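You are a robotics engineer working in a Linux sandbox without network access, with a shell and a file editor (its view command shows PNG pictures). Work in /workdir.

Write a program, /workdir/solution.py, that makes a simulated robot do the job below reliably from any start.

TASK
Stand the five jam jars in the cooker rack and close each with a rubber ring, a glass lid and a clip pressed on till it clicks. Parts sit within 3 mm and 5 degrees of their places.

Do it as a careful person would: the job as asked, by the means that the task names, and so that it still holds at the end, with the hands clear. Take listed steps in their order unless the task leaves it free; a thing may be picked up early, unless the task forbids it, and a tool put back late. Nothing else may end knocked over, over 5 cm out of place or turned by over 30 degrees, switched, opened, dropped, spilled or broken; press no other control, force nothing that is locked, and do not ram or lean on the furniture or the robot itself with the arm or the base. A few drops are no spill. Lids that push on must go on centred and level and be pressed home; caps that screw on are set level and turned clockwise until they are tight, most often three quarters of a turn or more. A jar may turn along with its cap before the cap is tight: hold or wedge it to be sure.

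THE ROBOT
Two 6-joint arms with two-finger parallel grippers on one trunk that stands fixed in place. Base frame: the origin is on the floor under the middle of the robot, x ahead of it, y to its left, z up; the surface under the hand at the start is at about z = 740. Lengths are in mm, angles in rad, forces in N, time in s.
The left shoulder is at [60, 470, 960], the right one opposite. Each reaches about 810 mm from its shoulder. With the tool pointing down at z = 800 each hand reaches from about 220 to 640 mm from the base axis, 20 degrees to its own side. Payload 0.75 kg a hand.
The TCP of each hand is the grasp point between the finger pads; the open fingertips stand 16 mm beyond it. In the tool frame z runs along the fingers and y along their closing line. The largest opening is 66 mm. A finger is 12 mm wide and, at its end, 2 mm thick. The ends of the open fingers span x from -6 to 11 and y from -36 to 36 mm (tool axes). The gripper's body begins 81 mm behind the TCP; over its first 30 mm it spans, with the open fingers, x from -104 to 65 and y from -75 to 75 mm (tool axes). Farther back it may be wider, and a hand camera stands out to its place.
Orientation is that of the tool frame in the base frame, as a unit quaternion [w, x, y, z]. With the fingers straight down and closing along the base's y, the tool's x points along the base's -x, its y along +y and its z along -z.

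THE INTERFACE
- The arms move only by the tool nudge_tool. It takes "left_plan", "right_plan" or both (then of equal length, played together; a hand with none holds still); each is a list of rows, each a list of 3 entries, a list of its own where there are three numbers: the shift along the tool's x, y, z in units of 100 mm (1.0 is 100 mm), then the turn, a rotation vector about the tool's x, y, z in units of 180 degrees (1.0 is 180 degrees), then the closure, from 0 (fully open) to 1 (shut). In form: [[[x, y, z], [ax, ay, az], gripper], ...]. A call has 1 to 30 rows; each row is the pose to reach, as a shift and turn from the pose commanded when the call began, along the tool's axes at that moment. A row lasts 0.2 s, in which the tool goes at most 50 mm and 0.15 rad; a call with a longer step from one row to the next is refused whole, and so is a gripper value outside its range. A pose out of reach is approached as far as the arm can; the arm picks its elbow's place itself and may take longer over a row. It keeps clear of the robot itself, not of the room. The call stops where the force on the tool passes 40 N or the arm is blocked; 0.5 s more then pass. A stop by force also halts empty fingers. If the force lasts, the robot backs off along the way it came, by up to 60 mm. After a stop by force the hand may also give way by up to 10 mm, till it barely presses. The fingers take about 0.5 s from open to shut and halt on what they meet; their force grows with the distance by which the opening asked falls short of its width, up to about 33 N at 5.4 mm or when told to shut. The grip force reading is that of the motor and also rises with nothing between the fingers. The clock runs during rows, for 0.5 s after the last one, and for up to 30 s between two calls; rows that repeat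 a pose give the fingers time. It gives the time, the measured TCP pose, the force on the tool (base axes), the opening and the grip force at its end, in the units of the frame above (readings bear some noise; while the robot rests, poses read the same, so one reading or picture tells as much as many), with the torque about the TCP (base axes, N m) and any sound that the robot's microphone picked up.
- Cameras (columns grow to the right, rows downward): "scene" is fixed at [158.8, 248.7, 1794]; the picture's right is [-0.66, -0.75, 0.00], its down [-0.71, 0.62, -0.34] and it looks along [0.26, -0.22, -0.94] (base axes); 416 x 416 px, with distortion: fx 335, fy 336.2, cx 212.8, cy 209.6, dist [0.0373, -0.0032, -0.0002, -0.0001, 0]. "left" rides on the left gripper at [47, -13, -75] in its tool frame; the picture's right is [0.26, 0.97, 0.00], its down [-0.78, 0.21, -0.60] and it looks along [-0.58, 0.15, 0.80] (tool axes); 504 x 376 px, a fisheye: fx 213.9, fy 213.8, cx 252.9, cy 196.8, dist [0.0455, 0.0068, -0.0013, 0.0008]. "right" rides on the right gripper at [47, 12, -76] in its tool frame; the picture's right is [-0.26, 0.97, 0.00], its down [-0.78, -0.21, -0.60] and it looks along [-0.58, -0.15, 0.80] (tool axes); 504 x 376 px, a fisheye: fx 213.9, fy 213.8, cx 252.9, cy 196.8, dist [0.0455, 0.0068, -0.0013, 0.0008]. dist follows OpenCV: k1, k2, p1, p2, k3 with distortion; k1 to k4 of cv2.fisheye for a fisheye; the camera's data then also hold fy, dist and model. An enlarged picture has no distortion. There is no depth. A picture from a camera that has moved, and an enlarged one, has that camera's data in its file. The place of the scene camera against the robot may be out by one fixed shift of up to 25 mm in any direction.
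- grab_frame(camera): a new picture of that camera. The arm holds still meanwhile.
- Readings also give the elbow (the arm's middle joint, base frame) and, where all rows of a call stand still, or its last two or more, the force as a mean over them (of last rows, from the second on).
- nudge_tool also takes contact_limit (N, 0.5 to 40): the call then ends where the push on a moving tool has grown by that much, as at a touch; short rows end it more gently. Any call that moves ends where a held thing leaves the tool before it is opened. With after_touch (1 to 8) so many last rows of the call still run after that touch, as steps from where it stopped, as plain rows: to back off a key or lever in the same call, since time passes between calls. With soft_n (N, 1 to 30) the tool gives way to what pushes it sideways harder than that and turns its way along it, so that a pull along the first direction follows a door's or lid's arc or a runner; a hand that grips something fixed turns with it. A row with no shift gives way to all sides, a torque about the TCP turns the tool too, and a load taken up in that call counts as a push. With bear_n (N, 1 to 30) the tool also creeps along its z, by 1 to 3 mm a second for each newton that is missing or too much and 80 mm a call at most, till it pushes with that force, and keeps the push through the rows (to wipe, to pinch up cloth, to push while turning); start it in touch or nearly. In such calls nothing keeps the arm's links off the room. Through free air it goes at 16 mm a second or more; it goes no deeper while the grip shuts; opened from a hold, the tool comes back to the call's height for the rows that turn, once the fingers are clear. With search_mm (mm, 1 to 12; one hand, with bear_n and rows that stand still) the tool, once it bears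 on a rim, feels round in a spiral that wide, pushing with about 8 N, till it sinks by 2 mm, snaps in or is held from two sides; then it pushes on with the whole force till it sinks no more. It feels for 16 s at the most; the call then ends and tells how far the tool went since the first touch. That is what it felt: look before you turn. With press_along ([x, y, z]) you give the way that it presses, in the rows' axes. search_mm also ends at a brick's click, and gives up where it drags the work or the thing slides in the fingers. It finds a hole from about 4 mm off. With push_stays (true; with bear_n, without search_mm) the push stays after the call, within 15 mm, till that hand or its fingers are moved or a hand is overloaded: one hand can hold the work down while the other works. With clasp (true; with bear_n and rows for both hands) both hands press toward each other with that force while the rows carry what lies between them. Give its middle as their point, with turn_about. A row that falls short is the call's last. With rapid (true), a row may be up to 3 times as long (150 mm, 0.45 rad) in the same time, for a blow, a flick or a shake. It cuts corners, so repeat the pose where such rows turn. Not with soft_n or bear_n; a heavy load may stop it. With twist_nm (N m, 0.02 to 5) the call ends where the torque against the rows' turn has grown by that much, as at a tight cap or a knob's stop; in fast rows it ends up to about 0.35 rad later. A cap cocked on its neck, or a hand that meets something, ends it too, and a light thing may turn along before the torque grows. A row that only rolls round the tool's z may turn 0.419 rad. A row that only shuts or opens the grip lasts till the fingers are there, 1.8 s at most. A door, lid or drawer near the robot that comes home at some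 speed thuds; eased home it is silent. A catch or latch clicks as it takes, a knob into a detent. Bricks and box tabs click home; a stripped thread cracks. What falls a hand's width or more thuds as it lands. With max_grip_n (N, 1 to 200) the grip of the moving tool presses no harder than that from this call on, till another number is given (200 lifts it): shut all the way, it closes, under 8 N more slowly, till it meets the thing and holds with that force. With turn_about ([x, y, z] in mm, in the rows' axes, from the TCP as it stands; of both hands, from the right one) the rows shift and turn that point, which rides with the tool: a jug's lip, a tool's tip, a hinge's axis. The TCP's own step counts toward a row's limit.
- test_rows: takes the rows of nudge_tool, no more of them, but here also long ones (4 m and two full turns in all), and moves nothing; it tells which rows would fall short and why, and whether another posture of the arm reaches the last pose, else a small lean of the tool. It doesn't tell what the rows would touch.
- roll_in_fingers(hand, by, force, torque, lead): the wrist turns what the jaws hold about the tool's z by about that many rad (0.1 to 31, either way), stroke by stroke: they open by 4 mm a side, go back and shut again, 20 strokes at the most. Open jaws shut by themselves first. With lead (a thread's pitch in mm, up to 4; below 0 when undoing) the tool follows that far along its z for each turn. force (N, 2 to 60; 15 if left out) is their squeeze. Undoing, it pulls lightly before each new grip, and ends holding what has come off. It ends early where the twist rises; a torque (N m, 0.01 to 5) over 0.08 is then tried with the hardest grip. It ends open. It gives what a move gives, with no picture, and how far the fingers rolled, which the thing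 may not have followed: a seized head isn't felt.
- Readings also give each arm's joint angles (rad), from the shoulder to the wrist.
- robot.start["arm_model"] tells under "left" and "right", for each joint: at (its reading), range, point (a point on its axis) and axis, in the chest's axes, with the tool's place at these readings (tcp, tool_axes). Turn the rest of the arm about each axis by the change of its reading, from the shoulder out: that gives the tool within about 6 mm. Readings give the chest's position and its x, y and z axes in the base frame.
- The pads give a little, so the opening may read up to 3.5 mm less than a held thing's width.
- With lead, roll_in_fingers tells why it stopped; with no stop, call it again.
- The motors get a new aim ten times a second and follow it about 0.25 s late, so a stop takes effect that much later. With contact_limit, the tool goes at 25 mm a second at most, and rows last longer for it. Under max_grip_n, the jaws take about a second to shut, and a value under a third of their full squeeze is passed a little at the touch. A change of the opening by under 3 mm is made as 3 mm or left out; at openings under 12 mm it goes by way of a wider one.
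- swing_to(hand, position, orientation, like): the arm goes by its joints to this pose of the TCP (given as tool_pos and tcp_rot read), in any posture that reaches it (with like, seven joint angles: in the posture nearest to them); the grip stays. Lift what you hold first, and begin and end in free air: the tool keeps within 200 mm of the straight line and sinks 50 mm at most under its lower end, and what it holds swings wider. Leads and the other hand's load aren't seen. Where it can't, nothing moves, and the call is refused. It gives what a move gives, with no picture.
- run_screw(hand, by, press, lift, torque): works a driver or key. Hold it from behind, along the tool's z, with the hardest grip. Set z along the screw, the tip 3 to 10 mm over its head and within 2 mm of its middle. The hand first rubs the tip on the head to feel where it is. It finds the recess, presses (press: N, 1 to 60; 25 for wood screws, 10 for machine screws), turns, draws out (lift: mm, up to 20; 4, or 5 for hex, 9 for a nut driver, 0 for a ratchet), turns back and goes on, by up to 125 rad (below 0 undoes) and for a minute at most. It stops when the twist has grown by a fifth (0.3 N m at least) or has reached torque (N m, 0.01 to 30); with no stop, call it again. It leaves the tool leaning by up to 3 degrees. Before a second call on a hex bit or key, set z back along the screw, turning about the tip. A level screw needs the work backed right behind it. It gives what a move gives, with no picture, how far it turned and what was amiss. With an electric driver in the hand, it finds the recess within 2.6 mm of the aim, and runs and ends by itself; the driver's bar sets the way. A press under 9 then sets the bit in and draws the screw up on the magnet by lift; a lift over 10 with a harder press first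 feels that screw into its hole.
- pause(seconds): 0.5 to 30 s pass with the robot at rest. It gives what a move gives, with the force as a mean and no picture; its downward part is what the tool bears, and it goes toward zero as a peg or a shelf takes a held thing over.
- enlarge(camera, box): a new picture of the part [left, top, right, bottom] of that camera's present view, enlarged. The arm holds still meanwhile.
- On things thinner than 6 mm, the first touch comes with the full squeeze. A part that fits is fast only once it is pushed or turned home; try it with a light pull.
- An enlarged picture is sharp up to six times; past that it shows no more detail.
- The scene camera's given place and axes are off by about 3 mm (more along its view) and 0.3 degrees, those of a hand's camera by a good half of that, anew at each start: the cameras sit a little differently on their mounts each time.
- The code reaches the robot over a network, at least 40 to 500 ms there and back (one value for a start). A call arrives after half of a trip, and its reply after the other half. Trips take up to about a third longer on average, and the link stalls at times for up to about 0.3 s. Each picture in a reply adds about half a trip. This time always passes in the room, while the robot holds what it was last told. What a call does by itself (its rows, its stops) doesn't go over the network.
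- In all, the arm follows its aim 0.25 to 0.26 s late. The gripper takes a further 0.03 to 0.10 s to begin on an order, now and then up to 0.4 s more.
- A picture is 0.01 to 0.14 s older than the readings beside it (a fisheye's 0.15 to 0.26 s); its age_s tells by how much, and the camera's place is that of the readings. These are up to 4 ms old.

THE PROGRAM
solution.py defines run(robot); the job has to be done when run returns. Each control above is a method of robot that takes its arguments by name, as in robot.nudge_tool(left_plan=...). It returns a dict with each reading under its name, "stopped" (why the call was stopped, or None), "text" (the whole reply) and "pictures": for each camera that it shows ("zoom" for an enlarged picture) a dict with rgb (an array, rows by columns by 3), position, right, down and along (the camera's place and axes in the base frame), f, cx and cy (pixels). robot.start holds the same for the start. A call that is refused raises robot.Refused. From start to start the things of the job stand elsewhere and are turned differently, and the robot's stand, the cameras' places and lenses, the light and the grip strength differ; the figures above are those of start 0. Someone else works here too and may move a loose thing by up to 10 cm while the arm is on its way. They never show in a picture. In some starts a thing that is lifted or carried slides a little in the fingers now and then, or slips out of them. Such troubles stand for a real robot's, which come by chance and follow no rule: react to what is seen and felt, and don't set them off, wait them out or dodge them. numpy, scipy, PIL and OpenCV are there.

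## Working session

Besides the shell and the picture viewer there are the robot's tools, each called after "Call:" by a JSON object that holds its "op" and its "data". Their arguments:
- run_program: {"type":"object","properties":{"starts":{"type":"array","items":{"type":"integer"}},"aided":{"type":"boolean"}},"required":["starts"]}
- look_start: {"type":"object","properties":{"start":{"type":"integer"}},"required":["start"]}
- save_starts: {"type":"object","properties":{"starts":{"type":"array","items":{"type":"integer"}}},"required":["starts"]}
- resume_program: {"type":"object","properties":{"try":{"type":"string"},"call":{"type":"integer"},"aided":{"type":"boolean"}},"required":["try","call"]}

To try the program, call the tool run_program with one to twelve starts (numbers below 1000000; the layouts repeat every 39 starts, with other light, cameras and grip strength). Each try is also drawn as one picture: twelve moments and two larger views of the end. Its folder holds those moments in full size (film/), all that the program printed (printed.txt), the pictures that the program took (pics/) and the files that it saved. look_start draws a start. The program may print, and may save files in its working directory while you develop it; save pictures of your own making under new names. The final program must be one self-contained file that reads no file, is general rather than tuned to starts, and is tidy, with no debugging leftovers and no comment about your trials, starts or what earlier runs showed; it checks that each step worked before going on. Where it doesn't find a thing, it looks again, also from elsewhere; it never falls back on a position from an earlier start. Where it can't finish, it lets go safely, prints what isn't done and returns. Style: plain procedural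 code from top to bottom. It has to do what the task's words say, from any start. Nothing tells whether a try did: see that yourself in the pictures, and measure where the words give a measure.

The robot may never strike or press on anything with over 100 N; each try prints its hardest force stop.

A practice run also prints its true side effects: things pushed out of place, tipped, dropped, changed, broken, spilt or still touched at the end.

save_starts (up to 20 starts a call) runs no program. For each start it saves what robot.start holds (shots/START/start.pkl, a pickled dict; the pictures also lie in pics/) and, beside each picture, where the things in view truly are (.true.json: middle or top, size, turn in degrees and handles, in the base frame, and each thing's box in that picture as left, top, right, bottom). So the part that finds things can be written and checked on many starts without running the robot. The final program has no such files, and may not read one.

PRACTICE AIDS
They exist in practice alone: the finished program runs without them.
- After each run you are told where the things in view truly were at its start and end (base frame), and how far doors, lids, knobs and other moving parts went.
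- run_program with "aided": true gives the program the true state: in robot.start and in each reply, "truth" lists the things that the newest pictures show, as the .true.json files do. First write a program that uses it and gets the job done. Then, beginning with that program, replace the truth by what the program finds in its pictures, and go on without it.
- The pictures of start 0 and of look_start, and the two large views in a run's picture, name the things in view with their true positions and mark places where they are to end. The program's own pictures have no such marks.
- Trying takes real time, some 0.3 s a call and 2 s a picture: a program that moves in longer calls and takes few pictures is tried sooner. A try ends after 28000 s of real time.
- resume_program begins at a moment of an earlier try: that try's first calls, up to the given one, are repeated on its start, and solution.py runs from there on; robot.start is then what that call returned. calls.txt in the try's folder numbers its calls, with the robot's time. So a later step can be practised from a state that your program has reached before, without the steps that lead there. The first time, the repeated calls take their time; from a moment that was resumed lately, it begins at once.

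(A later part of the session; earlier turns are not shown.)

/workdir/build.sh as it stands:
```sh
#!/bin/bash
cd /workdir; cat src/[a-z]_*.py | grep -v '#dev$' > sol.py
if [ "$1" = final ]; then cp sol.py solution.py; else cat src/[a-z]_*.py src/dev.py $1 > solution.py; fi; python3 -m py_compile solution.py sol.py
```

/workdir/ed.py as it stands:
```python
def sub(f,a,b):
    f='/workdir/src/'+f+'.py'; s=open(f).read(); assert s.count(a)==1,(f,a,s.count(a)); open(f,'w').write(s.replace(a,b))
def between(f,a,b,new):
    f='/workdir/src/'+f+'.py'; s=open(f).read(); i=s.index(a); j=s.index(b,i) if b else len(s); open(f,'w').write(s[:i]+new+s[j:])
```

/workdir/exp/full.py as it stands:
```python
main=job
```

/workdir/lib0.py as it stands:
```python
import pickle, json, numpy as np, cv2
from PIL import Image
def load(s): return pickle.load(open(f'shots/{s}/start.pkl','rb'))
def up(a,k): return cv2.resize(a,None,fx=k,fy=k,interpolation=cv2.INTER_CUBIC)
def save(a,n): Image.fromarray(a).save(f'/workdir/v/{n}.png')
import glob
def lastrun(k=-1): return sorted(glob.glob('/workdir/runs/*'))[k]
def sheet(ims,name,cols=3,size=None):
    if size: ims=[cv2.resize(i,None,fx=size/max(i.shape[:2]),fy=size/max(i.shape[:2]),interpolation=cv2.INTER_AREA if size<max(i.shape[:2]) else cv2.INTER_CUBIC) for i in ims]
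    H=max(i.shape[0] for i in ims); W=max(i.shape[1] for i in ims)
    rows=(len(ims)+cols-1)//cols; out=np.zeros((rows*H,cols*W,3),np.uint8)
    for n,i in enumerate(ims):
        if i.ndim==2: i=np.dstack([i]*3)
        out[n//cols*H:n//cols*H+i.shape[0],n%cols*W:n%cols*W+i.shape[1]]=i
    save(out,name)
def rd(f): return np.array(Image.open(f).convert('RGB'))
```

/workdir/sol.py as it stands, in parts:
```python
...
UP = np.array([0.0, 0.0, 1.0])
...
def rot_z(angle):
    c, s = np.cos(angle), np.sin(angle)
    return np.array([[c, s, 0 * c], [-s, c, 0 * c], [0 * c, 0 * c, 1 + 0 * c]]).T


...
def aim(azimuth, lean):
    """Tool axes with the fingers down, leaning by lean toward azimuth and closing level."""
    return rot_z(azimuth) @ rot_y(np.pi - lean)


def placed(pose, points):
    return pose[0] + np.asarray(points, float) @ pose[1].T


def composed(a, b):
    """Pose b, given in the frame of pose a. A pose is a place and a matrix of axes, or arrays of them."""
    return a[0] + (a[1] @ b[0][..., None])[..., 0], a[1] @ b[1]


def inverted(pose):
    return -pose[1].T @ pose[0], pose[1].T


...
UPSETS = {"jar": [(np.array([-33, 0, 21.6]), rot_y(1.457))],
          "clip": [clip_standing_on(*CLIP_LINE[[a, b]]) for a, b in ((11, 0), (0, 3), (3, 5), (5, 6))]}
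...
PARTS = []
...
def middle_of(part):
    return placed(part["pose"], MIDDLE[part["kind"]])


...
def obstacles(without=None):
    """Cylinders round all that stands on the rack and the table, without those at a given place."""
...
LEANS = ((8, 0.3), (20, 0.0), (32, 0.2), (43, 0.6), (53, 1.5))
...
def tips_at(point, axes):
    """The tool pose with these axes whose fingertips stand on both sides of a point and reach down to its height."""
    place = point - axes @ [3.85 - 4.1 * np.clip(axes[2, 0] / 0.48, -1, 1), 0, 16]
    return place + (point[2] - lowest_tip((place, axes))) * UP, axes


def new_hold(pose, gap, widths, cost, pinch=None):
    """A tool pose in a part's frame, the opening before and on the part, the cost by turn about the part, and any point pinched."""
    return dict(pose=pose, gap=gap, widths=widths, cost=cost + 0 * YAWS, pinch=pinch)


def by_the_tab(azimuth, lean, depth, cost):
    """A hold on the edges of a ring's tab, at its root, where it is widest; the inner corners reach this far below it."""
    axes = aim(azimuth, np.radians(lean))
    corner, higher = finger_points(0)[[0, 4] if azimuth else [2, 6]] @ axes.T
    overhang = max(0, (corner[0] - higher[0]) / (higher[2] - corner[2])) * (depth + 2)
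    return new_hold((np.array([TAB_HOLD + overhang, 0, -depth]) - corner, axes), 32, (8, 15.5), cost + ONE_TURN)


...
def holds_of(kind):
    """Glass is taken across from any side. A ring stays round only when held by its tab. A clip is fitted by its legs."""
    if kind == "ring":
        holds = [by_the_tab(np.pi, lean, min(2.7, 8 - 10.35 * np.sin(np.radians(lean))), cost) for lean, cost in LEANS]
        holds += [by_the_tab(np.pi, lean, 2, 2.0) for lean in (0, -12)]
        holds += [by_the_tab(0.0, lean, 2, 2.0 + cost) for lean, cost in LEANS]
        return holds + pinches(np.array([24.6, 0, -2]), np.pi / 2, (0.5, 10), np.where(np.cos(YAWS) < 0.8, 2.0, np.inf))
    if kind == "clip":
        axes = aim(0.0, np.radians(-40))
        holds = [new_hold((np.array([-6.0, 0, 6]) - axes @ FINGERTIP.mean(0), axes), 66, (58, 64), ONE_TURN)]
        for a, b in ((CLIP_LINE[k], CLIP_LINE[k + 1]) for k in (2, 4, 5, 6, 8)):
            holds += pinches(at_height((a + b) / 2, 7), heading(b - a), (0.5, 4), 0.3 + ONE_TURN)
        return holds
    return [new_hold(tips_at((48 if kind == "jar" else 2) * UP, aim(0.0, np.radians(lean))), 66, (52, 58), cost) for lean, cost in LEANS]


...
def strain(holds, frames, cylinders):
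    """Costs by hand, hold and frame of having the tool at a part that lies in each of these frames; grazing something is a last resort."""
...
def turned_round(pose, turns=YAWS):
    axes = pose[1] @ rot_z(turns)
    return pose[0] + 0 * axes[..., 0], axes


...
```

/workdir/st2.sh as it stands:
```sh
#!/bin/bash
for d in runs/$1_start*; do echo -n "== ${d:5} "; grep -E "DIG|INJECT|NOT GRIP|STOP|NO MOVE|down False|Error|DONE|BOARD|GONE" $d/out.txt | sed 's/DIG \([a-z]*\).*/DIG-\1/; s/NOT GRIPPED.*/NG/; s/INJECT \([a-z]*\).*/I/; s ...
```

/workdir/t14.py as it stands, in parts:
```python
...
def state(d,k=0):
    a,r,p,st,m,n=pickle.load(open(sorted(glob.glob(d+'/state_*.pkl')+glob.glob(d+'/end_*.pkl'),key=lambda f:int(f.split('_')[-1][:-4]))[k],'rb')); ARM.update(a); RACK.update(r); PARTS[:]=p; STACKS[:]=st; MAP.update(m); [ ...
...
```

```bash
cd /workdir; python3 - <<'E'
from ed import *
sub('e_plan','holds += [by_the_tab(0.0, lean, 2, 2.0 + cost) for lean, cost in LEANS]','holds += [by_the_tab(0.0, lean, 2, 2.0 + cost) for lean, cost in LEANS[:3]]')
E
./build.sh exp/full.py; ls runs | grep 029; cat t14.py | head -30; (OMP_NUM_THREADS=1 timeout 560 python3 t45.py 0 $(ls runs | grep 029 | head -6) > o1.txt 2>&1 & OMP_NUM_THREADS=1 timeout 560 python3 t45.py 0 $(ls runs | grep 029 | tail -6) > o2.txt 2>&1; wait); cat o1.txt o2.txt
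```

```text
029_start39
029_start40
029_start41
029_start42
029_start43
029_start44
029_start47
029_start50
029_start53
029_start56
029_start57
029_start58
import pickle,sys,glob
from sol import *
from lib0 import *
from t12 import plan_picture
def state(d,k=0):
    a,r,p,st,m,n=pickle.load(open(sorted(glob.glob(d+'/state_*.pkl')+glob.glob(d+'/end_*.pkl'),key=lambda f:int(f.split('_')[-1][:-4]))[k],'rb')); ARM.update(a); RACK.update(r); PARTS[:]=p; STACKS[:]=st; MAP.update(m); [s.update(reopened=s.get("reopened") if isinstance(s.get("reopened"),list) else []) for s in STACKS]; MAP["stands"]=m.get("stands") or [q["pose"][0] for q in p if q["pose"][0][2]>750 and q["pose"][0][2]<770]; [(q.setdefault('misfits',0),q.setdefault('seated',False)) for q in PARTS]; return n
if __name__=='__main__':
  ims=[]
  for d in sys.argv[1:]:
    d='runs/'+d; state(d); ims.append(plan_picture([v for v in pickle.load(open(d+'/views.pkl','rb')) if v['tag']=='survey']))
    print(d,[(p['kind'],p['pose'][0].round(),round(p['quality'],2)) for p in PARTS if p['quality']<.75])
  sheet(ims,'a',2)
def balanced_views(d):
    V=pickle.load(open(d+'/views.pkl','rb'))
    for h in SIDE:
        if 'balance' in ARM[h]: continue
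        cal=[seen_from(v,h,s) for v in V if v['hand']==h and v['tag']=='' for q,s in ARM[h]['located'] if np.allclose(q,v['q'])]
        g=white_balance(cal)
        for v in V:
            if v['hand']==h: v['rgb']=np.uint8(np.minimum(v['rgb']*g,255))
    return V
029_start39 [481. -21.] [4, 4, 4, 4, 4] j3 j2 j0 j0 j2 r1 r2 r1 r1 r1 l1 l1 l0 l0 l0 c3 c1 c~5 c1 c~5 c1 c~5 c1 12
029_start40 [509. -65.] [4, 4, 4, 4, 4] j0 j~3 j0 j1 j1 j0 r2 r1 r1 r1 r2 l1 l1 l0 l0 l0 c~5 c1 c3 c~4 c1 c1 c2 10
029_start41 [506.  46.] [4, 4, 4, 4, 4] j2 j1 j0 j0 j0 r4 r1 r4 r1 r1 r1 l0 l1 l1 l1 l0 c3 c1 c~5 c1 c~6 c1 c~6 c1 15
029_start42 [538. 109.] [4, 4, 4, 4, 4] j1 j1 j0 j0 j3 r4 r1 r6 r2 r5 r0 r2 r1 l0 l2 l3 l2 l1 c2 c1 c3 c2 c~9 c1 11
029_start43 [412. -45.] [4, 4, 4, 4, 4] j1 j1 j0 j0 j2 r1 r1 r1 r1 r1 l0 l0 l1 l1 l5 c2 c~4 c1 c~6 c1 c~5 c1 c~5 c1 16
029_start44 [482. -52.] [4, 4, 4, 4, 4] j~3 j0 j~3 j0 j1 j1 j2 r1 r1 r0 r1 r1 l1 l1 l0 l0 l0 c4 c~4 c1 c~5 c1 c1 c4 10
029_start47 [558. -18.] [4, 4, 4, 4, 4] j0 j4 j1 j1 j3 r4 r4 r1 r1 r0 l1 l1 l1 l0 l0 c~6 c3 c~5 c1 c~5 c1 c~5 c1 c~8 c1 18
029_start50 [532.   2.] [4, 4, 4, 4, 4] j~3 j0 j3 j0 j0 j0 r4 r5 r1 r2 r0 l0 l3 l1 l1 l0 c4 c4 c1 c2 c~5 c1 9
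029_start53 [470. -33.] [4, 4, 4, 4, 4] j2 j1 j0 j0 j1 r1 r1 r1 r1 r1 l1 l1 l0 l0 l0 c2 c3 c~4 c1 c~6 c1 c~5 c1 13
029_start56 [448. -68.] [4, 4, 4, 4, 4] j2 j3 j1 j1 j1 r1 r1 r1 r1 r1 l0 l0 l1 l1 l2 c3 c~4 c1 c~5 c0 c~5 c1 c~8 c2 17
029_start57 [487.  -0.] [4, 4, 4, 4, 4] j0 j1 j0 j0 j0 r2 r3 r1 r1 r1 l1 l1 l0 l0 l2 c3 c3 c~4 c1 c~5 c1 c~4 c1 12
029_start58 [464. -42.] [4, 4, 4, 4, 4] j1 j1 j1 j0 j0 r1 r1 r1 r1 r1 l1 l1 l0 l0 l1 c1 c3 c1 c4 c~5 c1 6
```

Call:
{"op": "run_program", "data": {"starts": [234,235,236,237,238,239,240,241,242,243]}}

```text
start 234: the program ran to its end; ended at 1313 s after 839 calls; force stops 0; side effects: none; picture: runs/042_start234/film.png
truly, at the start (base frame, mm): cooker rack middle [490.0, -32.0, 761.0], turned -98.0 degrees; jam jar middle [759.0, 385.0, 773.0], turned 24.0 degrees; rubber ring middle [592.0, -232.0, 761.0], turned -72.0 degrees; glass lid middle [424.0, -220.0, 745.0], turned -96.0 degrees; jam jar middle [630.0, 169.0, 773.0], turned 22.0 degrees; rubber ring middle [590.0, -315.0, 761.0], turned -127.0 degrees; glass lid middle [335.0, -422.0, 745.0], turned 117.0 degrees; jam jar middle [666.0, 344.0, 773.0], turned -50.0 degrees; rubber ring middle [586.0, -403.0, 761.0], turned -87.0 degrees; glass lid middle [685.0, -357.0, 745.0], turned -168.0 degrees; jam jar middle [454.0, 409.0, 773.0], turned -92.0 degrees; rubber ring middle [512.0, -274.0, 761.0], turned -52.0 degrees; glass lid middle [328.0, -246.0, 745.0], turned -140.0 degrees; jam jar middle [439.0, 215.0, 773.0], turned -105.0 degrees; rubber ring middle [509.0, -356.0, 761.0], turned -107.0 degrees; glass lid middle [378.0, -335.0, 745.0], turned -93.0 degrees
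truly, at the end (base frame, mm): cooker rack middle [490.0, -32.0, 761.0], turned -98.0 degrees; jam jar middle [438.0, 20.0, 781.0], turned 10.0 degrees; rubber ring middle [524.0, 32.0, 809.0], turned -29.0 degrees; glass lid middle [438.0, 21.0, 816.0], turned -153.0 degrees; jam jar middle [567.0, -44.0, 781.0], turned -23.0 degrees; rubber ring middle [563.0, -44.0, 809.0], turned -92.0 degrees; glass lid middle [424.0, -70.0, 816.0], turned 27.0 degrees; jam jar middle [425.0, -69.0, 781.0], turned -108.0 degrees; rubber ring middle [421.0, -70.0, 809.0], turned -70.0 degrees; glass lid middle [526.0, 35.0, 816.0], turned -106.0 degrees; jam jar middle [503.0, -106.0, 781.0], turned 108.0 degrees; rubber ring middle [505.0, -111.0, 809.0], turned 9.0 degrees; glass lid middle [568.0, -44.0, 816.0], turned 129.0 degrees; jam jar middle [526.0, 36.0, 781.0], turned -150.0 degrees; rubber ring middle [435.0, 19.0, 809.0], turned -74.0 degrees; glass lid middle [503.0, -107.0, 816.0], turned 11.0 degrees

start 235: the program ran to its end; ended at 1271 s after 824 calls; force stops 0; side effects: none; picture: runs/042_start235/film.png
truly, at the start (base frame, mm): cooker rack middle [514.0, -61.0, 761.0], turned 180.0 degrees; jam jar middle [466.0, 303.0, 773.0], turned 131.0 degrees; rubber ring middle [587.0, -242.0, 761.0], turned -66.0 degrees; glass lid middle [377.0, -224.0, 745.0], turned -100.0 degrees; jam jar middle [553.0, 202.0, 773.0], turned -1.0 degrees; rubber ring middle [593.0, -324.0, 761.0], turned -121.0 degrees; glass lid middle [428.0, -300.0, 745.0], turned -90.0 degrees; jam jar middle [538.0, 426.0, 773.0], turned 166.0 degrees; rubber ring middle [599.0, -412.0, 761.0], turned -81.0 degrees; glass lid middle [400.0, -420.0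, 745.0], turned -74.0 degrees; jam jar middle [324.0, 123.0, 773.0], turned 61.0 degrees; rubber ring middle [512.0, -291.0, 761.0], turned -46.0 degrees; glass lid middle [271.0, -198.0, 745.0], turned 56.0 degrees; jam jar middle [368.0, 249.0, 773.0], turned 90.0 degrees; rubber ring middle [517.0, -374.0, 761.0], turned -101.0 degrees; glass lid middle [311.0, -433.0, 745.0], turned -8.0 degrees
truly, at the end (base frame, mm): cooker rack middle [514.0, -61.0, 761.0], turned 180.0 degrees; jam jar middle [443.0, -83.0, 781.0], turned -20.0 degrees; rubber ring middle [559.0, -4.0, 809.0], turned -29.0 degrees; glass lid middle [562.0, 0.0, 816.0], turned 154.0 degrees; jam jar middle [514.0, -134.0, 781.0], turned -39.0 degrees; rubber ring middle [585.0, -85.0, 809.0], turned -41.0 degrees; glass lid middle [472.0, 1.0, 816.0], turned 1.0 degrees; jam jar middle [471.0, 0.0, 781.0], turned 76.0 degrees; rubber ring middle [439.0, -85.0, 809.0], turned -72.0 degrees; glass lid middle [515.0, -135.0, 816.0], turned -179.0 degrees; jam jar middle [587.0, -82.0, 781.0], turned 23.0 degrees; rubber ring middle [515.0, -139.0, 809.0], turned 1.0 degrees; glass lid middle [588.0, -82.0, 816.0], turned -64.0 degrees; jam jar middle [561.0, 1.0, 781.0], turned -30.0 degrees; rubber ring middle [470.0, -4.0, 809.0], turned -28.0 degrees; glass lid middle [444.0, -83.0, 816.0], turned -110.0 degrees

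start 236: the program ran to its end; ended at 1580 s after 838 calls; force stops 0; side effects: none; picture: runs/042_start236/film.png
truly, at the start (base frame, mm): cooker rack middle [516.0, 39.0, 761.0], turned -94.0 degrees; jam jar middle [330.0, 211.0, 773.0], turned 106.0 degrees; rubber ring middle [571.0, -211.0, 761.0], turned -71.0 degrees; glass lid middle [305.0, 40.0, 745.0], turned 139.0 degrees; jam jar middle [461.0, 489.0, 773.0], turned -172.0 degrees; rubber ring middle [571.0, -293.0, 761.0], turned -126.0 degrees; glass lid middle [388.0, -186.0, 745.0], turned 83.0 degrees; jam jar middle [560.0, 451.0, 773.0], turned 30.0 degrees; rubber ring middle [570.0, -382.0, 761.0], turned -86.0 degrees; glass lid middle [310.0, -388.0, 745.0], turned 131.0 degrees; jam jar middle [420.0, 290.0, 773.0], turned 50.0 degrees; rubber ring middle [493.0, -254.0, 761.0], turned -51.0 degrees; glass lid middle [301.0, -131.0, 745.0], turned 46.0 degrees; jam jar middle [571.0, 280.0, 773.0], turned -44.0 degrees; rubber ring middle [491.0, -337.0, 761.0], turned -106.0 degrees; glass lid middle [323.0, -292.0, 745.0], turned 149.0 degrees
truly, at the end (base frame, mm): cooker rack middle [516.0, 38.0, 761.0], turned -94.0 degrees; jam jar middle [460.0, 86.0, 781.0], turned -166.0 degrees; rubber ring middle [547.0, 111.0, 809.0], turned 166.0 degrees; glass lid middle [546.0, 106.0, 816.0], turned -131.0 degrees; jam jar middle [546.0, 107.0, 781.0], turned 100.0 degrees; rubber ring middle [590.0, 29.0, 809.0], turned -47.0 degrees; glass lid middle [459.0, 86.0, 816.0], turned -141.0 degrees; jam jar middle [454.0, -3.0, 781.0], turned 6.0 degrees; rubber ring middle [535.0, -38.0, 809.0], turned -9.0 degrees; glass lid middle [455.0, -3.0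, 816.0], turned 43.0 degrees; jam jar middle [536.0, -35.0, 781.0], turned 134.0 degrees; rubber ring middle [451.0, -4.0, 809.0], turned -58.0 degrees; glass lid middle [594.0, 31.0, 816.0], turned 75.0 degrees; jam jar middle [593.0, 31.0, 781.0], turned -120.0 degrees; rubber ring middle [457.0, 83.0, 809.0], turned -36.0 degrees; glass lid middle [536.0, -34.0, 816.0], turned -90.0 degrees

start 237: the program ran to its end; ended at 1718 s after 1059 calls; force stops 0; side effects: none; picture: runs/042_start237/film.png
truly, at the start (base frame, mm): cooker rack middle [556.0, 98.0, 761.0], turned -106.0 degrees; jam jar middle [786.0, 409.0, 773.0], turned -129.0 degrees; rubber ring middle [643.0, -162.0, 761.0], turned -70.0 degrees; glass lid middle [463.0, -112.0, 745.0], turned -94.0 degrees; jam jar middle [626.0, 313.0, 773.0], turned -119.0 degrees; rubber ring middle [644.0, -244.0, 761.0], turned -125.0 degrees; glass lid middle [445.0, -209.0, 745.0], turned -86.0 degrees; jam jar middle [517.0, 352.0, 773.0], turned -72.0 degrees; rubber ring middle [644.0, -333.0, 761.0], turned -85.0 degrees; glass lid middle [381.0, -349.0, 745.0], turned -156.0 degrees; jam jar middle [655.0, 420.0, 773.0], turned 164.0 degrees; rubber ring middle [565.0, -206.0, 761.0], turned -50.0 degrees; glass lid middle [361.0, 1.0, 745.0], turned -152.0 degrees; jam jar middle [325.0, 260.0, 773.0], turned 141.0 degrees; rubber ring middle [565.0, -289.0, 761.0], turned -105.0 degrees; glass lid middle [364.0, -161.0, 745.0], turned 100.0 degrees
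truly, at the end (base frame, mm): cooker rack middle [556.0, 98.0, 761.0], turned -106.0 degrees; jam jar middle [511.0, 156.0, 781.0], turned -174.0 degrees; rubber ring middle [628.0, 78.0, 809.0], turned -118.0 degrees; glass lid middle [511.0, 156.0, 816.0], turned -3.0 degrees; jam jar middle [562.0, 21.0, 781.0], turned -163.0 degrees; rubber ring middle [491.0, 69.0, 809.0], turned 78.0 degrees; glass lid middle [562.0, 21.0, 816.0], turned 20.0 degrees; jam jar middle [631.0, 77.0, 781.0], turned -177.0 degrees; rubber ring middle [508.0, 159.0, 809.0], turned -135.0 degrees; glass lid middle [487.0, 70.0, 816.0], turned -22.0 degrees; jam jar middle [600.0, 160.0, 781.0], turned 119.0 degrees; rubber ring middle [558.0, 18.0, 809.0], turned -61.0 degrees; glass lid middle [601.0, 159.0, 816.0], turned -136.0 degrees; jam jar middle [486.0, 70.0, 781.0], turned 46.0 degrees; rubber ring middle [599.0, 162.0, 809.0], turned -150.0 degrees; glass lid middle [632.0, 76.0, 816.0], turned 131.0 degrees

start 238: the program ran to its end; ended at 1208 s after 859 calls; force stops 0; side effects: none; picture: runs/042_start238/film.png
truly, at the start (base frame, mm): cooker rack middle [421.0, -34.0, 761.0], turned -91.0 degrees; jam jar middle [532.0, 322.0, 773.0], turned -83.0 degrees; rubber ring middle [546.0, -236.0, 761.0], turned -78.0 degrees; glass lid middle [337.0, -214.0, 745.0], turned -17.0 degrees; jam jar middle [377.0, 153.0, 773.0], turned 150.0 degrees; rubber ring middle [535.0, -318.0, 761.0], turned -133.0 degrees; glass lid middle [340.0, -374.0, 745.0], turned 145.0 degrees; jam jar middle [707.0, 208.0, 773.0], turned -93.0 degrees; rubber ring middle [522.0, -406.0, 761.0], turned -93.0 degrees; glass lid middle [244.0, -325.0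, 745.0], turned 100.0 degrees; jam jar middle [446.0, 311.0, 773.0], turned 64.0 degrees; rubber ring middle [463.0, -269.0, 761.0], turned -58.0 degrees; glass lid middle [231.0, -50.0, 745.0], turned -28.0 degrees; jam jar middle [648.0, 327.0, 773.0], turned -87.0 degrees; rubber ring middle [450.0, -350.0, 761.0], turned -113.0 degrees; glass lid middle [254.0, -176.0, 745.0], turned -9.0 degrees
truly, at the end (base frame, mm): cooker rack middle [422.0, -34.0, 761.0], turned -91.0 degrees; jam jar middle [360.0, -80.0, 781.0], turned -158.0 degrees; rubber ring middle [498.0, -40.0, 809.0], turned -24.0 degrees; glass lid middle [360.0, 10.0, 816.0], turned 73.0 degrees; jam jar middle [500.0, -36.0, 781.0], turned 15.0 degrees; rubber ring middle [445.0, 35.0, 809.0], turned -58.0 degrees; glass lid middle [500.0, -35.0, 816.0], turned -49.0 degrees; jam jar middle [360.0, 9.0, 781.0], turned 164.0 degrees; rubber ring middle [356.0, -82.0, 809.0], turned -72.0 degrees; glass lid middle [360.0, -81.0, 816.0], turned -95.0 degrees; jam jar middle [448.0, 37.0, 781.0], turned -24.0 degrees; rubber ring middle [446.0, -111.0, 809.0], turned 21.0 degrees; glass lid middle [448.0, 37.0, 816.0], turned 180.0 degrees; jam jar middle [444.0, -108.0, 781.0], turned 168.0 degrees; rubber ring middle [357.0, 9.0, 809.0], turned -73.0 degrees; glass lid middle [445.0, -109.0, 816.0], turned -159.0 degrees

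start 239: the program ran to its end; ended at 1526 s after 888 calls; force stops 0; side effects: none; picture: runs/042_start239/film.png
truly, at the start (base frame, mm): cooker rack middle [492.0, -68.0, 761.0], turned -94.0 degrees; jam jar middle [526.0, 172.0, 773.0], turned 116.0 degrees; rubber ring middle [594.0, -294.0, 761.0], turned -70.0 degrees; glass lid middle [428.0, -264.0, 745.0], turned -90.0 degrees; jam jar middle [698.0, 369.0, 773.0], turned -19.0 degrees; rubber ring middle [594.0, -377.0, 761.0], turned -125.0 degrees; glass lid middle [306.0, -128.0, 745.0], turned 84.0 degrees; jam jar middle [689.0, 156.0, 773.0], turned 17.0 degrees; rubber ring middle [593.0, -465.0, 761.0], turned -85.0 degrees; glass lid middle [412.0, -454.0, 745.0], turned 58.0 degrees; jam jar middle [386.0, 336.0, 773.0], turned 22.0 degrees; rubber ring middle [515.0, -338.0, 761.0], turned -50.0 degrees; glass lid middle [323.0, -273.0, 745.0], turned -101.0 degrees; jam jar middle [560.0, 296.0, 773.0], turned 77.0 degrees; rubber ring middle [514.0, -421.0, 761.0], turned -105.0 degrees; glass lid middle [407.0, -363.0, 745.0], turned -74.0 degrees
truly, at the end (base frame, mm): cooker rack middle [492.0, -68.0, 761.0], turned -95.0 degrees; jam jar middle [509.0, -140.0, 781.0], turned 44.0 degrees; rubber ring middle [522.0, -1.0, 809.0], turned -30.0 degrees; glass lid middle [437.0, -19.0, 816.0], turned 61.0 degrees; jam jar middle [428.0, -110.0, 781.0], turned -67.0 degrees; rubber ring middle [563.0, -72.0, 809.0], turned -87.0 degrees; glass lid middle [524.0, 2.0, 816.0], turned 116.0 degrees; jam jar middle [436.0, -19.0, 781.0], turned 32.0 degrees; rubber ring middle [425.0, -109.0, 809.0], turned -92.0 degrees; glass lid middle [510.0, -140.0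, 816.0], turned -166.0 degrees; jam jar middle [523.0, 2.0, 781.0], turned 108.0 degrees; rubber ring middle [509.0, -143.0, 809.0], turned -25.0 degrees; glass lid middle [429.0, -110.0, 816.0], turned 2.0 degrees; jam jar middle [567.0, -72.0, 781.0], turned 21.0 degrees; rubber ring middle [433.0, -19.0, 809.0], turned -90.0 degrees; glass lid middle [567.0, -72.0, 816.0], turned 77.0 degrees

start 240: the program ran to its end; ended at 1354 s after 860 calls; force stops 0; side effects: none; picture: runs/042_start240/film.png
truly, at the start (base frame, mm): cooker rack middle [467.0, 19.0, 761.0], turned -89.0 degrees; jam jar middle [480.0, 485.0, 773.0], turned -49.0 degrees; rubber ring middle [605.0, -162.0, 761.0], turned -68.0 degrees; glass lid middle [317.0, -168.0, 745.0], turned -137.0 degrees; jam jar middle [751.0, 328.0, 773.0], turned 145.0 degrees; rubber ring middle [609.0, -244.0, 761.0], turned -123.0 degrees; glass lid middle [430.0, -230.0, 745.0], turned -112.0 degrees; jam jar middle [555.0, 235.0, 773.0], turned 65.0 degrees; rubber ring middle [612.0, -333.0, 761.0], turned -83.0 degrees; glass lid middle [390.0, -327.0, 745.0], turned -131.0 degrees; jam jar middle [322.0, 236.0, 773.0], turned 9.0 degrees; rubber ring middle [528.0, -210.0, 761.0], turned -48.0 degrees; glass lid middle [310.0, -1.0, 745.0], turned 179.0 degrees; jam jar middle [444.0, 232.0, 773.0], turned 167.0 degrees; rubber ring middle [531.0, -292.0, 761.0], turned -103.0 degrees; glass lid middle [288.0, -338.0, 745.0], turned -141.0 degrees
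truly, at the end (base frame, mm): cooker rack middle [467.0, 19.0, 761.0], turned -89.0 degrees; jam jar middle [544.0, 18.0, 781.0], turned 131.0 degrees; rubber ring middle [542.0, 14.0, 809.0], turned -34.0 degrees; glass lid middle [545.0, 19.0, 816.0], turned 104.0 degrees; jam jar middle [407.0, 62.0, 781.0], turned 145.0 degrees; glass lid middle [408.0, 62.0, 816.0], turned -5.0 degrees; jam jar middle [493.0, -53.0, 781.0], turned -26.0 degrees; rubber ring middle [404.0, 60.0, 809.0], turned -63.0 degrees; glass lid middle [494.0, -54.0, 816.0], turned 139.0 degrees; jam jar middle [491.0, 90.0, 781.0], turned -51.0 degrees; rubber ring middle [493.0, -57.0, 809.0], turned -19.0 degrees; glass lid middle [491.0, 90.0, 816.0], turned -164.0 degrees; jam jar middle [407.0, -28.0, 781.0], turned 107.0 degrees; rubber ring middle [489.0, 86.0, 809.0], turned -34.0 degrees; glass lid middle [408.0, -29.0, 816.0], turned 113.0 degrees; jar clip middle [491.0, 90.0, 815.0], turned -18.0 degrees

start 241: the program ran to its end; ended at 1120 s after 796 calls; force stops 0; side effects: none; picture: runs/042_start241/film.png
truly, at the start (base frame, mm): cooker rack middle [484.0, 69.0, 761.0], turned -91.0 degrees; jam jar middle [487.0, 504.0, 773.0], turned -136.0 degrees; rubber ring middle [590.0, -124.0, 761.0], turned -70.0 degrees; glass lid middle [352.0, -337.0, 745.0], turned 89.0 degrees; jam jar middle [579.0, 509.0, 773.0], turned -7.0 degrees; rubber ring middle [590.0, -207.0, 761.0], turned -125.0 degrees; glass lid middle [407.0, -181.0, 745.0], turned 5.0 degrees; jam jar middle [519.0, 273.0, 773.0], turned -53.0 degrees; rubber ring middle [589.0, -295.0, 761.0], turned -85.0 degrees; glass lid middle [428.0, -286.0, 745.0], turned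 -90.0 degrees; jam jar middle [378.0, 371.0, 773.0], turned 74.0 degrees; rubber ring middle [512.0, -168.0, 761.0], turned -50.0 degrees; glass lid middle [319.0, -111.0, 745.0], turned 104.0 degrees; jam jar middle [786.0, 411.0, 773.0], turned -175.0 degrees; rubber ring middle [510.0, -250.0, 761.0], turned -105.0 degrees; glass lid middle [316.0, -241.0, 745.0], turned -41.0 degrees
truly, at the end (base frame, mm): cooker rack middle [484.0, 69.0, 761.0], turned -91.0 degrees; jam jar middle [424.0, 26.0, 781.0], turned -128.0 degrees; rubber ring middle [506.0, -9.0, 809.0], turned -30.0 degrees; glass lid middle [352.0, -337.0, 745.0], turned 89.0 degrees; jam jar middle [562.0, 67.0, 781.0], turned -37.0 degrees; rubber ring middle [559.0, 65.0, 809.0], turned -46.0 degrees; glass lid middle [563.0, 67.0, 816.0], turned 111.0 degrees; jam jar middle [507.0, -5.0, 781.0], turned -22.0 degrees; rubber ring middle [421.0, 24.0, 809.0], turned -60.0 degrees; glass lid middle [425.0, 26.0, 816.0], turned 150.0 degrees; jam jar middle [510.0, 139.0, 781.0], turned 150.0 degrees; rubber ring middle [512.0, -168.0, 761.0], turned -50.0 degrees; glass lid middle [510.0, 139.0, 816.0], turned 120.0 degrees; jam jar middle [777.0, 344.0, 766.0], turned -177.0 degrees; rubber ring middle [508.0, 135.0, 809.0], turned -29.0 degrees; glass lid middle [507.0, -6.0, 816.0], turned -145.0 degrees
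Not done: the place near x 432, y 111 lacks its jar, ring, lid, clip.

start 242: the program ran to its end; ended at 1474 s after 999 calls; force stops 0; side effects: none; picture: runs/042_start242/film.png
truly, at the start (base frame, mm): cooker rack middle [543.0, -19.0, 761.0], turned -96.0 degrees; jam jar middle [770.0, 285.0, 773.0], turned -126.0 degrees; rubber ring middle [647.0, -231.0, 761.0], turned -71.0 degrees; glass lid middle [352.0, -22.0, 745.0], turned 11.0 degrees; jam jar middle [535.0, 171.0, 773.0], turned -47.0 degrees; rubber ring middle [647.0, -314.0, 761.0], turned -126.0 degrees; glass lid middle [473.0, -234.0, 745.0], turned 111.0 degrees; jam jar middle [670.0, 210.0, 773.0], turned -92.0 degrees; rubber ring middle [645.0, -402.0, 761.0], turned -86.0 degrees; glass lid middle [464.0, -358.0, 745.0], turned -89.0 degrees; jam jar middle [637.0, 312.0, 773.0], turned 171.0 degrees; rubber ring middle [569.0, -275.0, 761.0], turned -51.0 degrees; glass lid middle [371.0, -283.0, 745.0], turned -41.0 degrees; jam jar middle [313.0, 66.0, 773.0], turned -53.0 degrees; rubber ring middle [567.0, -357.0, 761.0], turned -106.0 degrees; glass lid middle [373.0, -421.0, 745.0], turned -130.0 degrees
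truly, at the end (base frame, mm): cooker rack middle [543.0, -19.0, 761.0], turned -96.0 degrees; jam jar middle [486.0, 33.0, 781.0], turned -130.0 degrees; rubber ring middle [482.0, 32.0, 809.0], turned -74.0 degrees; glass lid middle [576.0, 49.0, 816.0], turned 27.0 degrees; jam jar middle [618.0, -29.0, 781.0], turned -4.0 degrees; rubber ring middle [614.0, -30.0, 809.0], turned -75.0 degrees; glass lid middle [560.0, -92.0, 816.0], turned 170.0 degrees; jam jar middle [576.0, 50.0, 781.0], turned -106.0 degrees; rubber ring middle [557.0, -92.0, 809.0], turned -104.0 degrees; glass lid middle [485.0, 33.0, 816.0], turned 46.0 degrees; jam jar middle [479.0, -58.0, 781.0], turned 162.0 degrees; rubber ring middle [476.0, -59.0, 809.0], turned -70.0 degrees; glass lid middle [617.0, -30.0, 816.0], turned 79.0 degrees; jam jar middle [560.0, -93.0, 781.0], turned -104.0 degrees; rubber ring middle [574.0, 45.0, 809.0], turned -28.0 degrees; glass lid middle [480.0, -58.0, 816.0], turned 7.0 degrees

start 243: the program ran to its end; ended at 1490 s after 896 calls; force stops 0; side effects: none; picture: runs/042_start243/film.png
truly, at the start (base frame, mm): cooker rack middle [473.0, 123.0, 761.0], turned -89.0 degrees; jam jar middle [298.0, 482.0, 773.0], turned -42.0 degrees; rubber ring middle [605.0, -88.0, 761.0], turned -72.0 degrees; glass lid middle [306.0, 86.0, 745.0], turned -27.0 degrees; jam jar middle [600.0, 374.0, 773.0], turned -87.0 degrees; rubber ring middle [603.0, -170.0, 761.0], turned -127.0 degrees; glass lid middle [404.0, -85.0, 745.0], turned 95.0 degrees; jam jar middle [362.0, 391.0, 773.0], turned 18.0 degrees; rubber ring middle [599.0, -259.0, 761.0], turned -87.0 degrees; glass lid middle [429.0, -268.0, 745.0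], turned -102.0 degrees; jam jar middle [408.0, 484.0, 773.0], turned 131.0 degrees; rubber ring middle [526.0, -129.0, 761.0], turned -52.0 degrees; glass lid middle [316.0, -66.0, 745.0], turned 3.0 degrees; jam jar middle [442.0, 326.0, 773.0], turned -88.0 degrees; rubber ring middle [522.0, -211.0, 761.0], turned -107.0 degrees; glass lid middle [338.0, -284.0, 745.0], turned 93.0 degrees
truly, at the end (base frame, mm): cooker rack middle [473.0, 123.0, 761.0], turned -89.0 degrees; jam jar middle [410.0, 165.0, 781.0], turned -73.0 degrees; rubber ring middle [408.0, 161.0, 809.0], turned -35.0 degrees; glass lid middle [495.0, 195.0, 816.0], turned -38.0 degrees; jam jar middle [499.0, 50.0, 781.0], turned -70.0 degrees; rubber ring middle [409.0, 77.0, 809.0], turned -43.0 degrees; glass lid middle [410.0, 164.0, 816.0], turned -144.0 degrees; jam jar middle [495.0, 194.0, 781.0], turned -98.0 degrees; rubber ring middle [549.0, 126.0, 809.0], turned -153.0 degrees; glass lid middle [500.0, 51.0, 816.0], turned -162.0 degrees; jam jar middle [412.0, 80.0, 781.0], turned 166.0 degrees; rubber ring middle [498.0, 47.0, 809.0], turned -17.0 degrees; glass lid middle [552.0, 122.0, 816.0], turned 35.0 degrees; jam jar middle [551.0, 122.0, 781.0], turned -102.0 degrees; rubber ring middle [497.0, 197.0, 809.0], turned 148.0 degrees; glass lid middle [413.0, 80.0, 816.0], turned 3.0 degrees
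```

```bash
cd /workdir; ./st2.sh 042; grep -n -E "MOVE|NOT GRIP|STOP|upset|NO MOVE|missing" runs/042_start241/out.txt | head -60
```

```text
== 042_start234 839:DONE [4, 4, 4, 4, 4] 

== 042_start235 824:DONE [4, 4, 4, 4, 4] 

== 042_start236 837:DONE [4, 4, 4, 4, 4] 

== 042_start237 487:NG 505:BOARD MOVED 685:SLIP 685:DF 1057:DONE [4, 4, 4, 4, 4] 

== 042_start238 858:DONE [4, 4, 4, 4, 4] 

== 042_start239 202:SLIP 888:DONE [4, 4, 4, 4, 4] 

== 042_start240 298:DF 860:DONE [4, 4, 4, 4, 4] 

== 042_start241 252:SLIP 260:NM-jar 267:NM-jar 327:DF 547:DF 559:DF 667:NG 777:NM-jar 787:NM-jar 796:DONE [4, 4, 0, 4, 4] 

== 042_start242 748:SLIP 998:DONE [4, 4, 4, 4, 4] 

== 042_start243 725:SLIP 896:DONE [4, 4, 4, 4, 4] 

3:[135] missing [0, 0, 0, 0] {'centre': array([493.4,  66.3, 748. ]), 'yaw': np.float64(-1.5707963267948966)}
6:[135] MOVE jar left 32 66 0.78 [523.7 270.7 740. ] -> [516.9  -6.  748. ] seat
13:[163] MOVE jar left 20 66 0.58 [580.3 507.4 740. ] -> [569.4  66.3 748. ] seat
20:[188] MOVE jar left 20 66 0.17 [488.3 500.4 740. ] -> [431.9  21.6 748. ] seat
27:[214] MOVE jar left 20 66 0.23 [382.1 365.6 740. ] -> [516.9 138.6 748. ] seat
34:[239] MOVE jar left 43 66 2.71 [788.9 413.7 740. ] -> [431.9 111.  748. ] seat
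37:[252] STOP stopped in row 6 (left hand): the held thing left the tool; the commanded pose is now the measured one
40:[257]   upset jar 0.75 [-4.1 31.2 22.9] deg [ 63.   66.1 -69.9]
42:[260] NO MOVE jar [array([780.5, 379.4, 762.9])]
43:[264]   upset jar 0.76 [-5.8 30.2 22.8] deg [ 63.   65.8 -70.1]
45:[267] NO MOVE jar [array([780.6, 379.6, 762.8])]
46:[271]   upset jar 0.76 [-6.3 29.7 22.9] deg [ 63.1  66.  -70. ]
48:[274] MOVE ring right 43 32 2.82 [ 527.7 -252.9  760. ] -> [518.6 136.7 808. ] seat
57:[302] MOVE ring right 32 32 3.64 [ 606.8 -209.7  760. ] -> [571.5  65.3 808. ] seat
69:[343] MOVE ring right 20 32 0.51 [ 606.2 -124.3  760. ] -> [517.4  -7.  808. ] seat
78:[369] MOVE ring right 20 32 0.51 [ 607.  -295.1  760. ] -> [433.9  21.5 808. ] seat
87:[395] MOVE lid left 20 66 0.54 [ 332.3 -115.5  740. ] -> [517.5 135.2 810. ] seat
94:[420] MOVE lid right 43 66 2.65 [ 421.7 -183.8  740. ] -> [570.   65.7 810. ] seat
101:[448] MOVE lid left 32 66 0.52 [570.4  66.5 813.4] -> [570.   65.7 810. ] seat
104:[459] MOVE lid right 20 66 0.56 [ 330.8 -245.2  740. ] -> [517.1  -6.7 810. ] seat
111:[487] MOVE lid right 20 66 0.44 [ 443.  -288.1  740. ] -> [433.1  22.5 810. ] seat
118:[516] MOVE clip left -40 66 1.61 [345.8 451.4 740. ] -> [570.5  60.2 821.4] seat
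132:[578] MOVE lid left 32 66 0.48 [570.5  67.2 810. ] -> [570.5  67.2 810. ] seat
135:[586] MOVE clip left -40 66 1.6 [342.  452.2 741.1] -> [573.1  59.5 821.4] seat
143:[623] MOVE clip left -40 66 1.21 [416.8 288.9 740. ] -> [517.2 129.1 821.4] seat
151:[656] MOVE clip left 20 17 4.58 [301.8 235.6 740. ] -> [310. -60. 740.] relay
154:[667] NOT GRIPPED [ 0.4 -0.3 -0.1] F [ 0.4 -0.9  1. ]
157:[678] MOVE clip left -40 66 2.65 [355.  197.8 741. ] -> [517.1 -14.5 821.4] seat
165:[714] MOVE clip left 20 17 4.2 [627.8 294.4 740. ] -> [410. 340. 740.] relay
169:[740] MOVE clip left -40 66 0.6 [410.4 340.4 741. ] -> [440.6  25.  821.4] seat
177:[777] NO MOVE jar [array([780.3, 379.3, 762.9])]
178:[784]   upset jar 0.76 [-6.  30.1 23.1] deg [ 63.   65.7 -70.2]
180:[787] NO MOVE jar [array([780.3, 379.4, 763.1])]
181:[791]   upset jar 0.75 [-5.8 30.  22.8] deg [ 62.8  65.7 -70.2]
```

View /workdir/runs/042_start241/film.png

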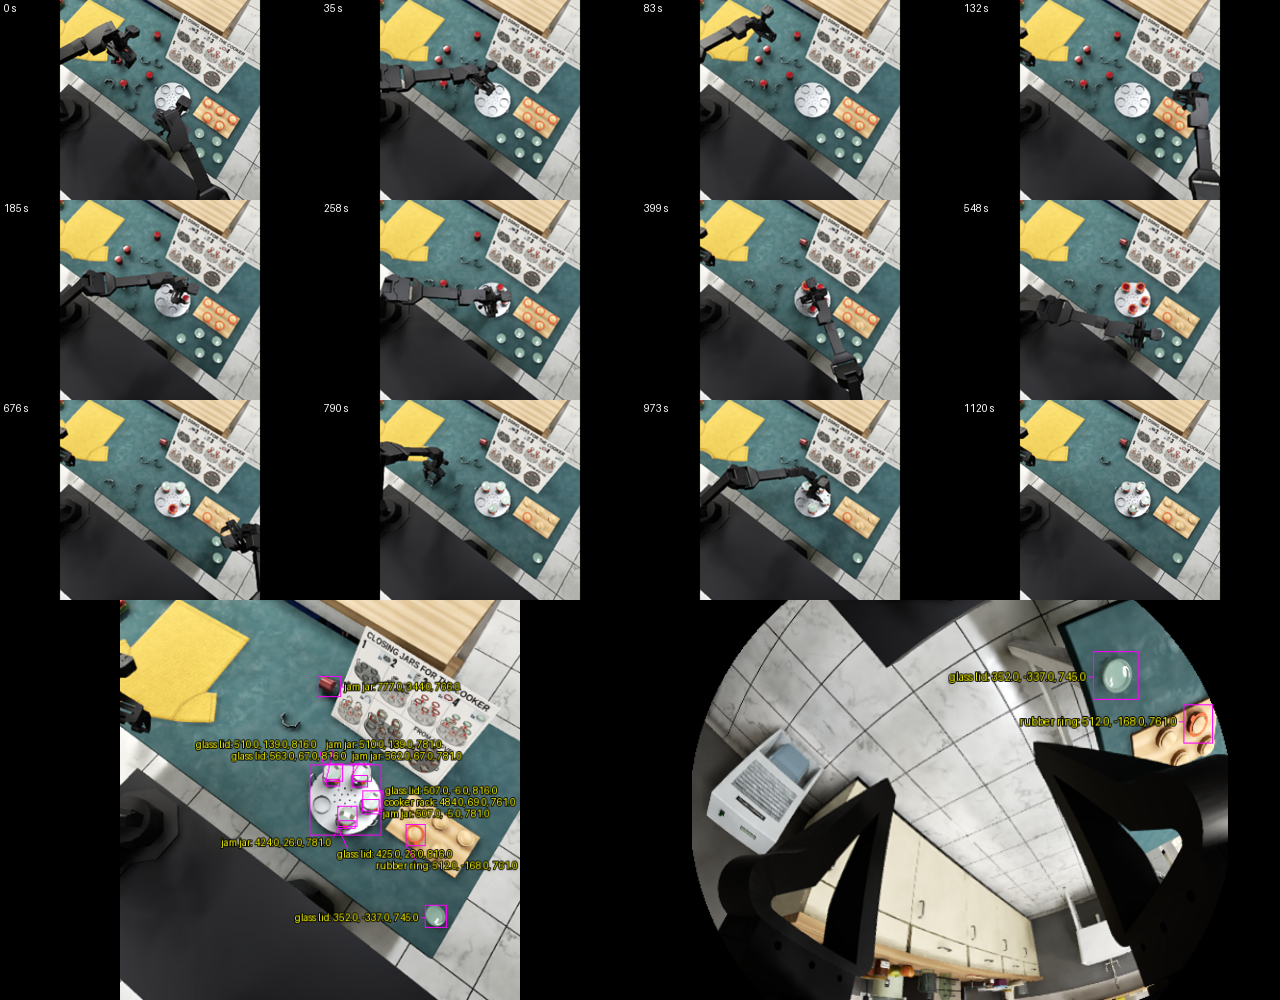

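```bash
cd /workdir; cat > t73.py <<'E'
# coverage of lying jars at far reach
import sys,time,sol
from sol import *
from t14 import state
np.set_printoptions(precision=1,suppress=True,linewidth=200)
state('runs/042_start241',-1)
jar=[p for p in PARTS if p['kind']=='jar'][0]
print(jar['pose'][0],jar['pose'][1][:,2],middle_of(jar))
def holds_with(az,leans):
    def upset_holds(kind, upset):
        points = placed(upset, [57 * UP, 30 * UP, 13 * UP]) - 9 * UP
        return [new_hold(composed(inverted(upset), tips_at(point, aim(azimuth, lean))), 66, (42,62), 2 * abs(np.sin(2 * azimuth))) for point in points for azimuth in np.radians(az) for lean in np.radians(leans)]
    return upset_holds
turns=np.array([0,-.25,.25,-.5,.5]); up=UPSETS['jar'][0]
for az,leans in (([0,180],range(-50,61,10)),([0,180,20,-20,160,200],range(-50,61,10)),([0,180,30,-30,150,210],range(-50,61,10)),([0,180,30,-30,150,210],range(-50,71,10))):
    H=holds_with(az,list(leans))('jar',up)
    c=strain(H,turned_round(jar['pose'],turns),obstacles(middle_of(jar)))
    print(az,'actual',c.min(),np.unravel_index(c.argmin(),c.shape))
    for x in (700,730,760,780,800,820):
        row=[]
        for yaw in range(0,180,15):
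            pose=composed((np.array([x,430,740.]),rot_z(np.radians(yaw))),up)
            row.append(strain(H,turned_round(pose,turns),np.zeros((0,4))).min())
        print('  ',x,np.array(row))
E
OMP_NUM_THREADS=1 timeout 500 python3 t73.py
```

```text
[780.5 379.4 762.8] [ 0.  -1.   0.1] [782.  346.7 766.5]
[0, 180] actual inf (np.int64(0), np.int64(0), np.int64(0))
   700 [0.1 0.1 0.1 0.2 0.2 0.2 0.2 0.2 0.2 0.1 0.1 0.1]
   730 [0.2 0.3 0.2 0.3 0.3 0.4 0.5 0.3 0.3 0.3 0.2 0.1]
   760 [0.5 0.5 0.6 0.7 0.9 2.2 3.9 1.7 0.7 0.5 0.5 0.4]
   780 [0.6 1.1 0.9 1.  2.5 inf inf inf 2.  0.8 0.6 0.6]
   800 [1.6 1.6 2.2 2.4 inf inf inf inf inf 1.9 1.4 1.2]
   820 [2.6 3.8 3.8 inf inf inf inf inf inf inf 2.9 2.6]
[0, 180, 20, -20, 160, 200] actual inf (np.int64(0), np.int64(0), np.int64(0))
   700 [0.1 0.1 0.1 0.1 0.2 0.2 0.2 0.2 0.1 0.1 0.1 0.1]
   730 [0.2 0.2 0.2 0.3 0.3 0.3 0.4 0.2 0.2 0.2 0.1 0.1]
   760 [0.4 0.5 0.4 0.5 0.7 0.9 1.9 0.7 0.6 0.3 0.3 0.3]
   780 [0.6 0.7 0.9 1.  1.3 2.8 inf 2.3 1.  0.8 0.6 0.5]
   800 [1.4 1.4 1.6 1.8 2.6 inf inf inf 2.  1.5 1.4 1. ]
   820 [2.6 2.8 3.8 inf inf inf inf inf inf 3.5 2.4 2.1]
[0, 180, 30, -30, 150, 210] actual 3.124724020709546 (np.int64(0), np.int64(176), np.int64(4))
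   700 [0.1 0.1 0.1 0.1 0.1 0.2 0.1 0.1 0.1 0.1 0.1 0.1]
   730 [0.2 0.2 0.2 0.2 0.3 0.3 0.4 0.3 0.2 0.2 0.1 0.1]
   760 [0.4 0.4 0.5 0.6 0.7 0.7 1.3 0.6 0.5 0.4 0.4 0.3]
   780 [0.6 0.8 0.8 1.  1.1 1.8 4.6 1.5 0.8 0.8 0.5 0.5]
   800 [1.4 1.3 1.7 2.4 2.7 inf inf 4.5 2.6 1.4 1.2 1. ]
   820 [2.6 3.1 3.3 inf inf inf inf inf 4.  3.3 2.5 2.1]
[0, 180, 30, -30, 150, 210] actual 3.124724020709546 (np.int64(0), np.int64(190), np.int64(4))
   700 [0.1 0.1 0.1 0.1 0.1 0.2 0.1 0.1 0.1 0.1 0.1 0.1]
   730 [0.2 0.2 0.2 0.2 0.3 0.3 0.4 0.3 0.2 0.2 0.1 0.1]
   760 [0.4 0.4 0.5 0.6 0.7 0.7 1.3 0.6 0.5 0.4 0.3 0.3]
   780 [0.6 0.8 0.8 1.  1.1 1.8 4.6 1.5 0.8 0.8 0.5 0.5]
   800 [1.4 1.3 1.6 2.4 2.7 inf inf 4.5 2.6 1.4 1.  1. ]
   820 [2.6 3.1 3.  inf inf inf inf inf 4.  3.3 2.5 2.1]
```

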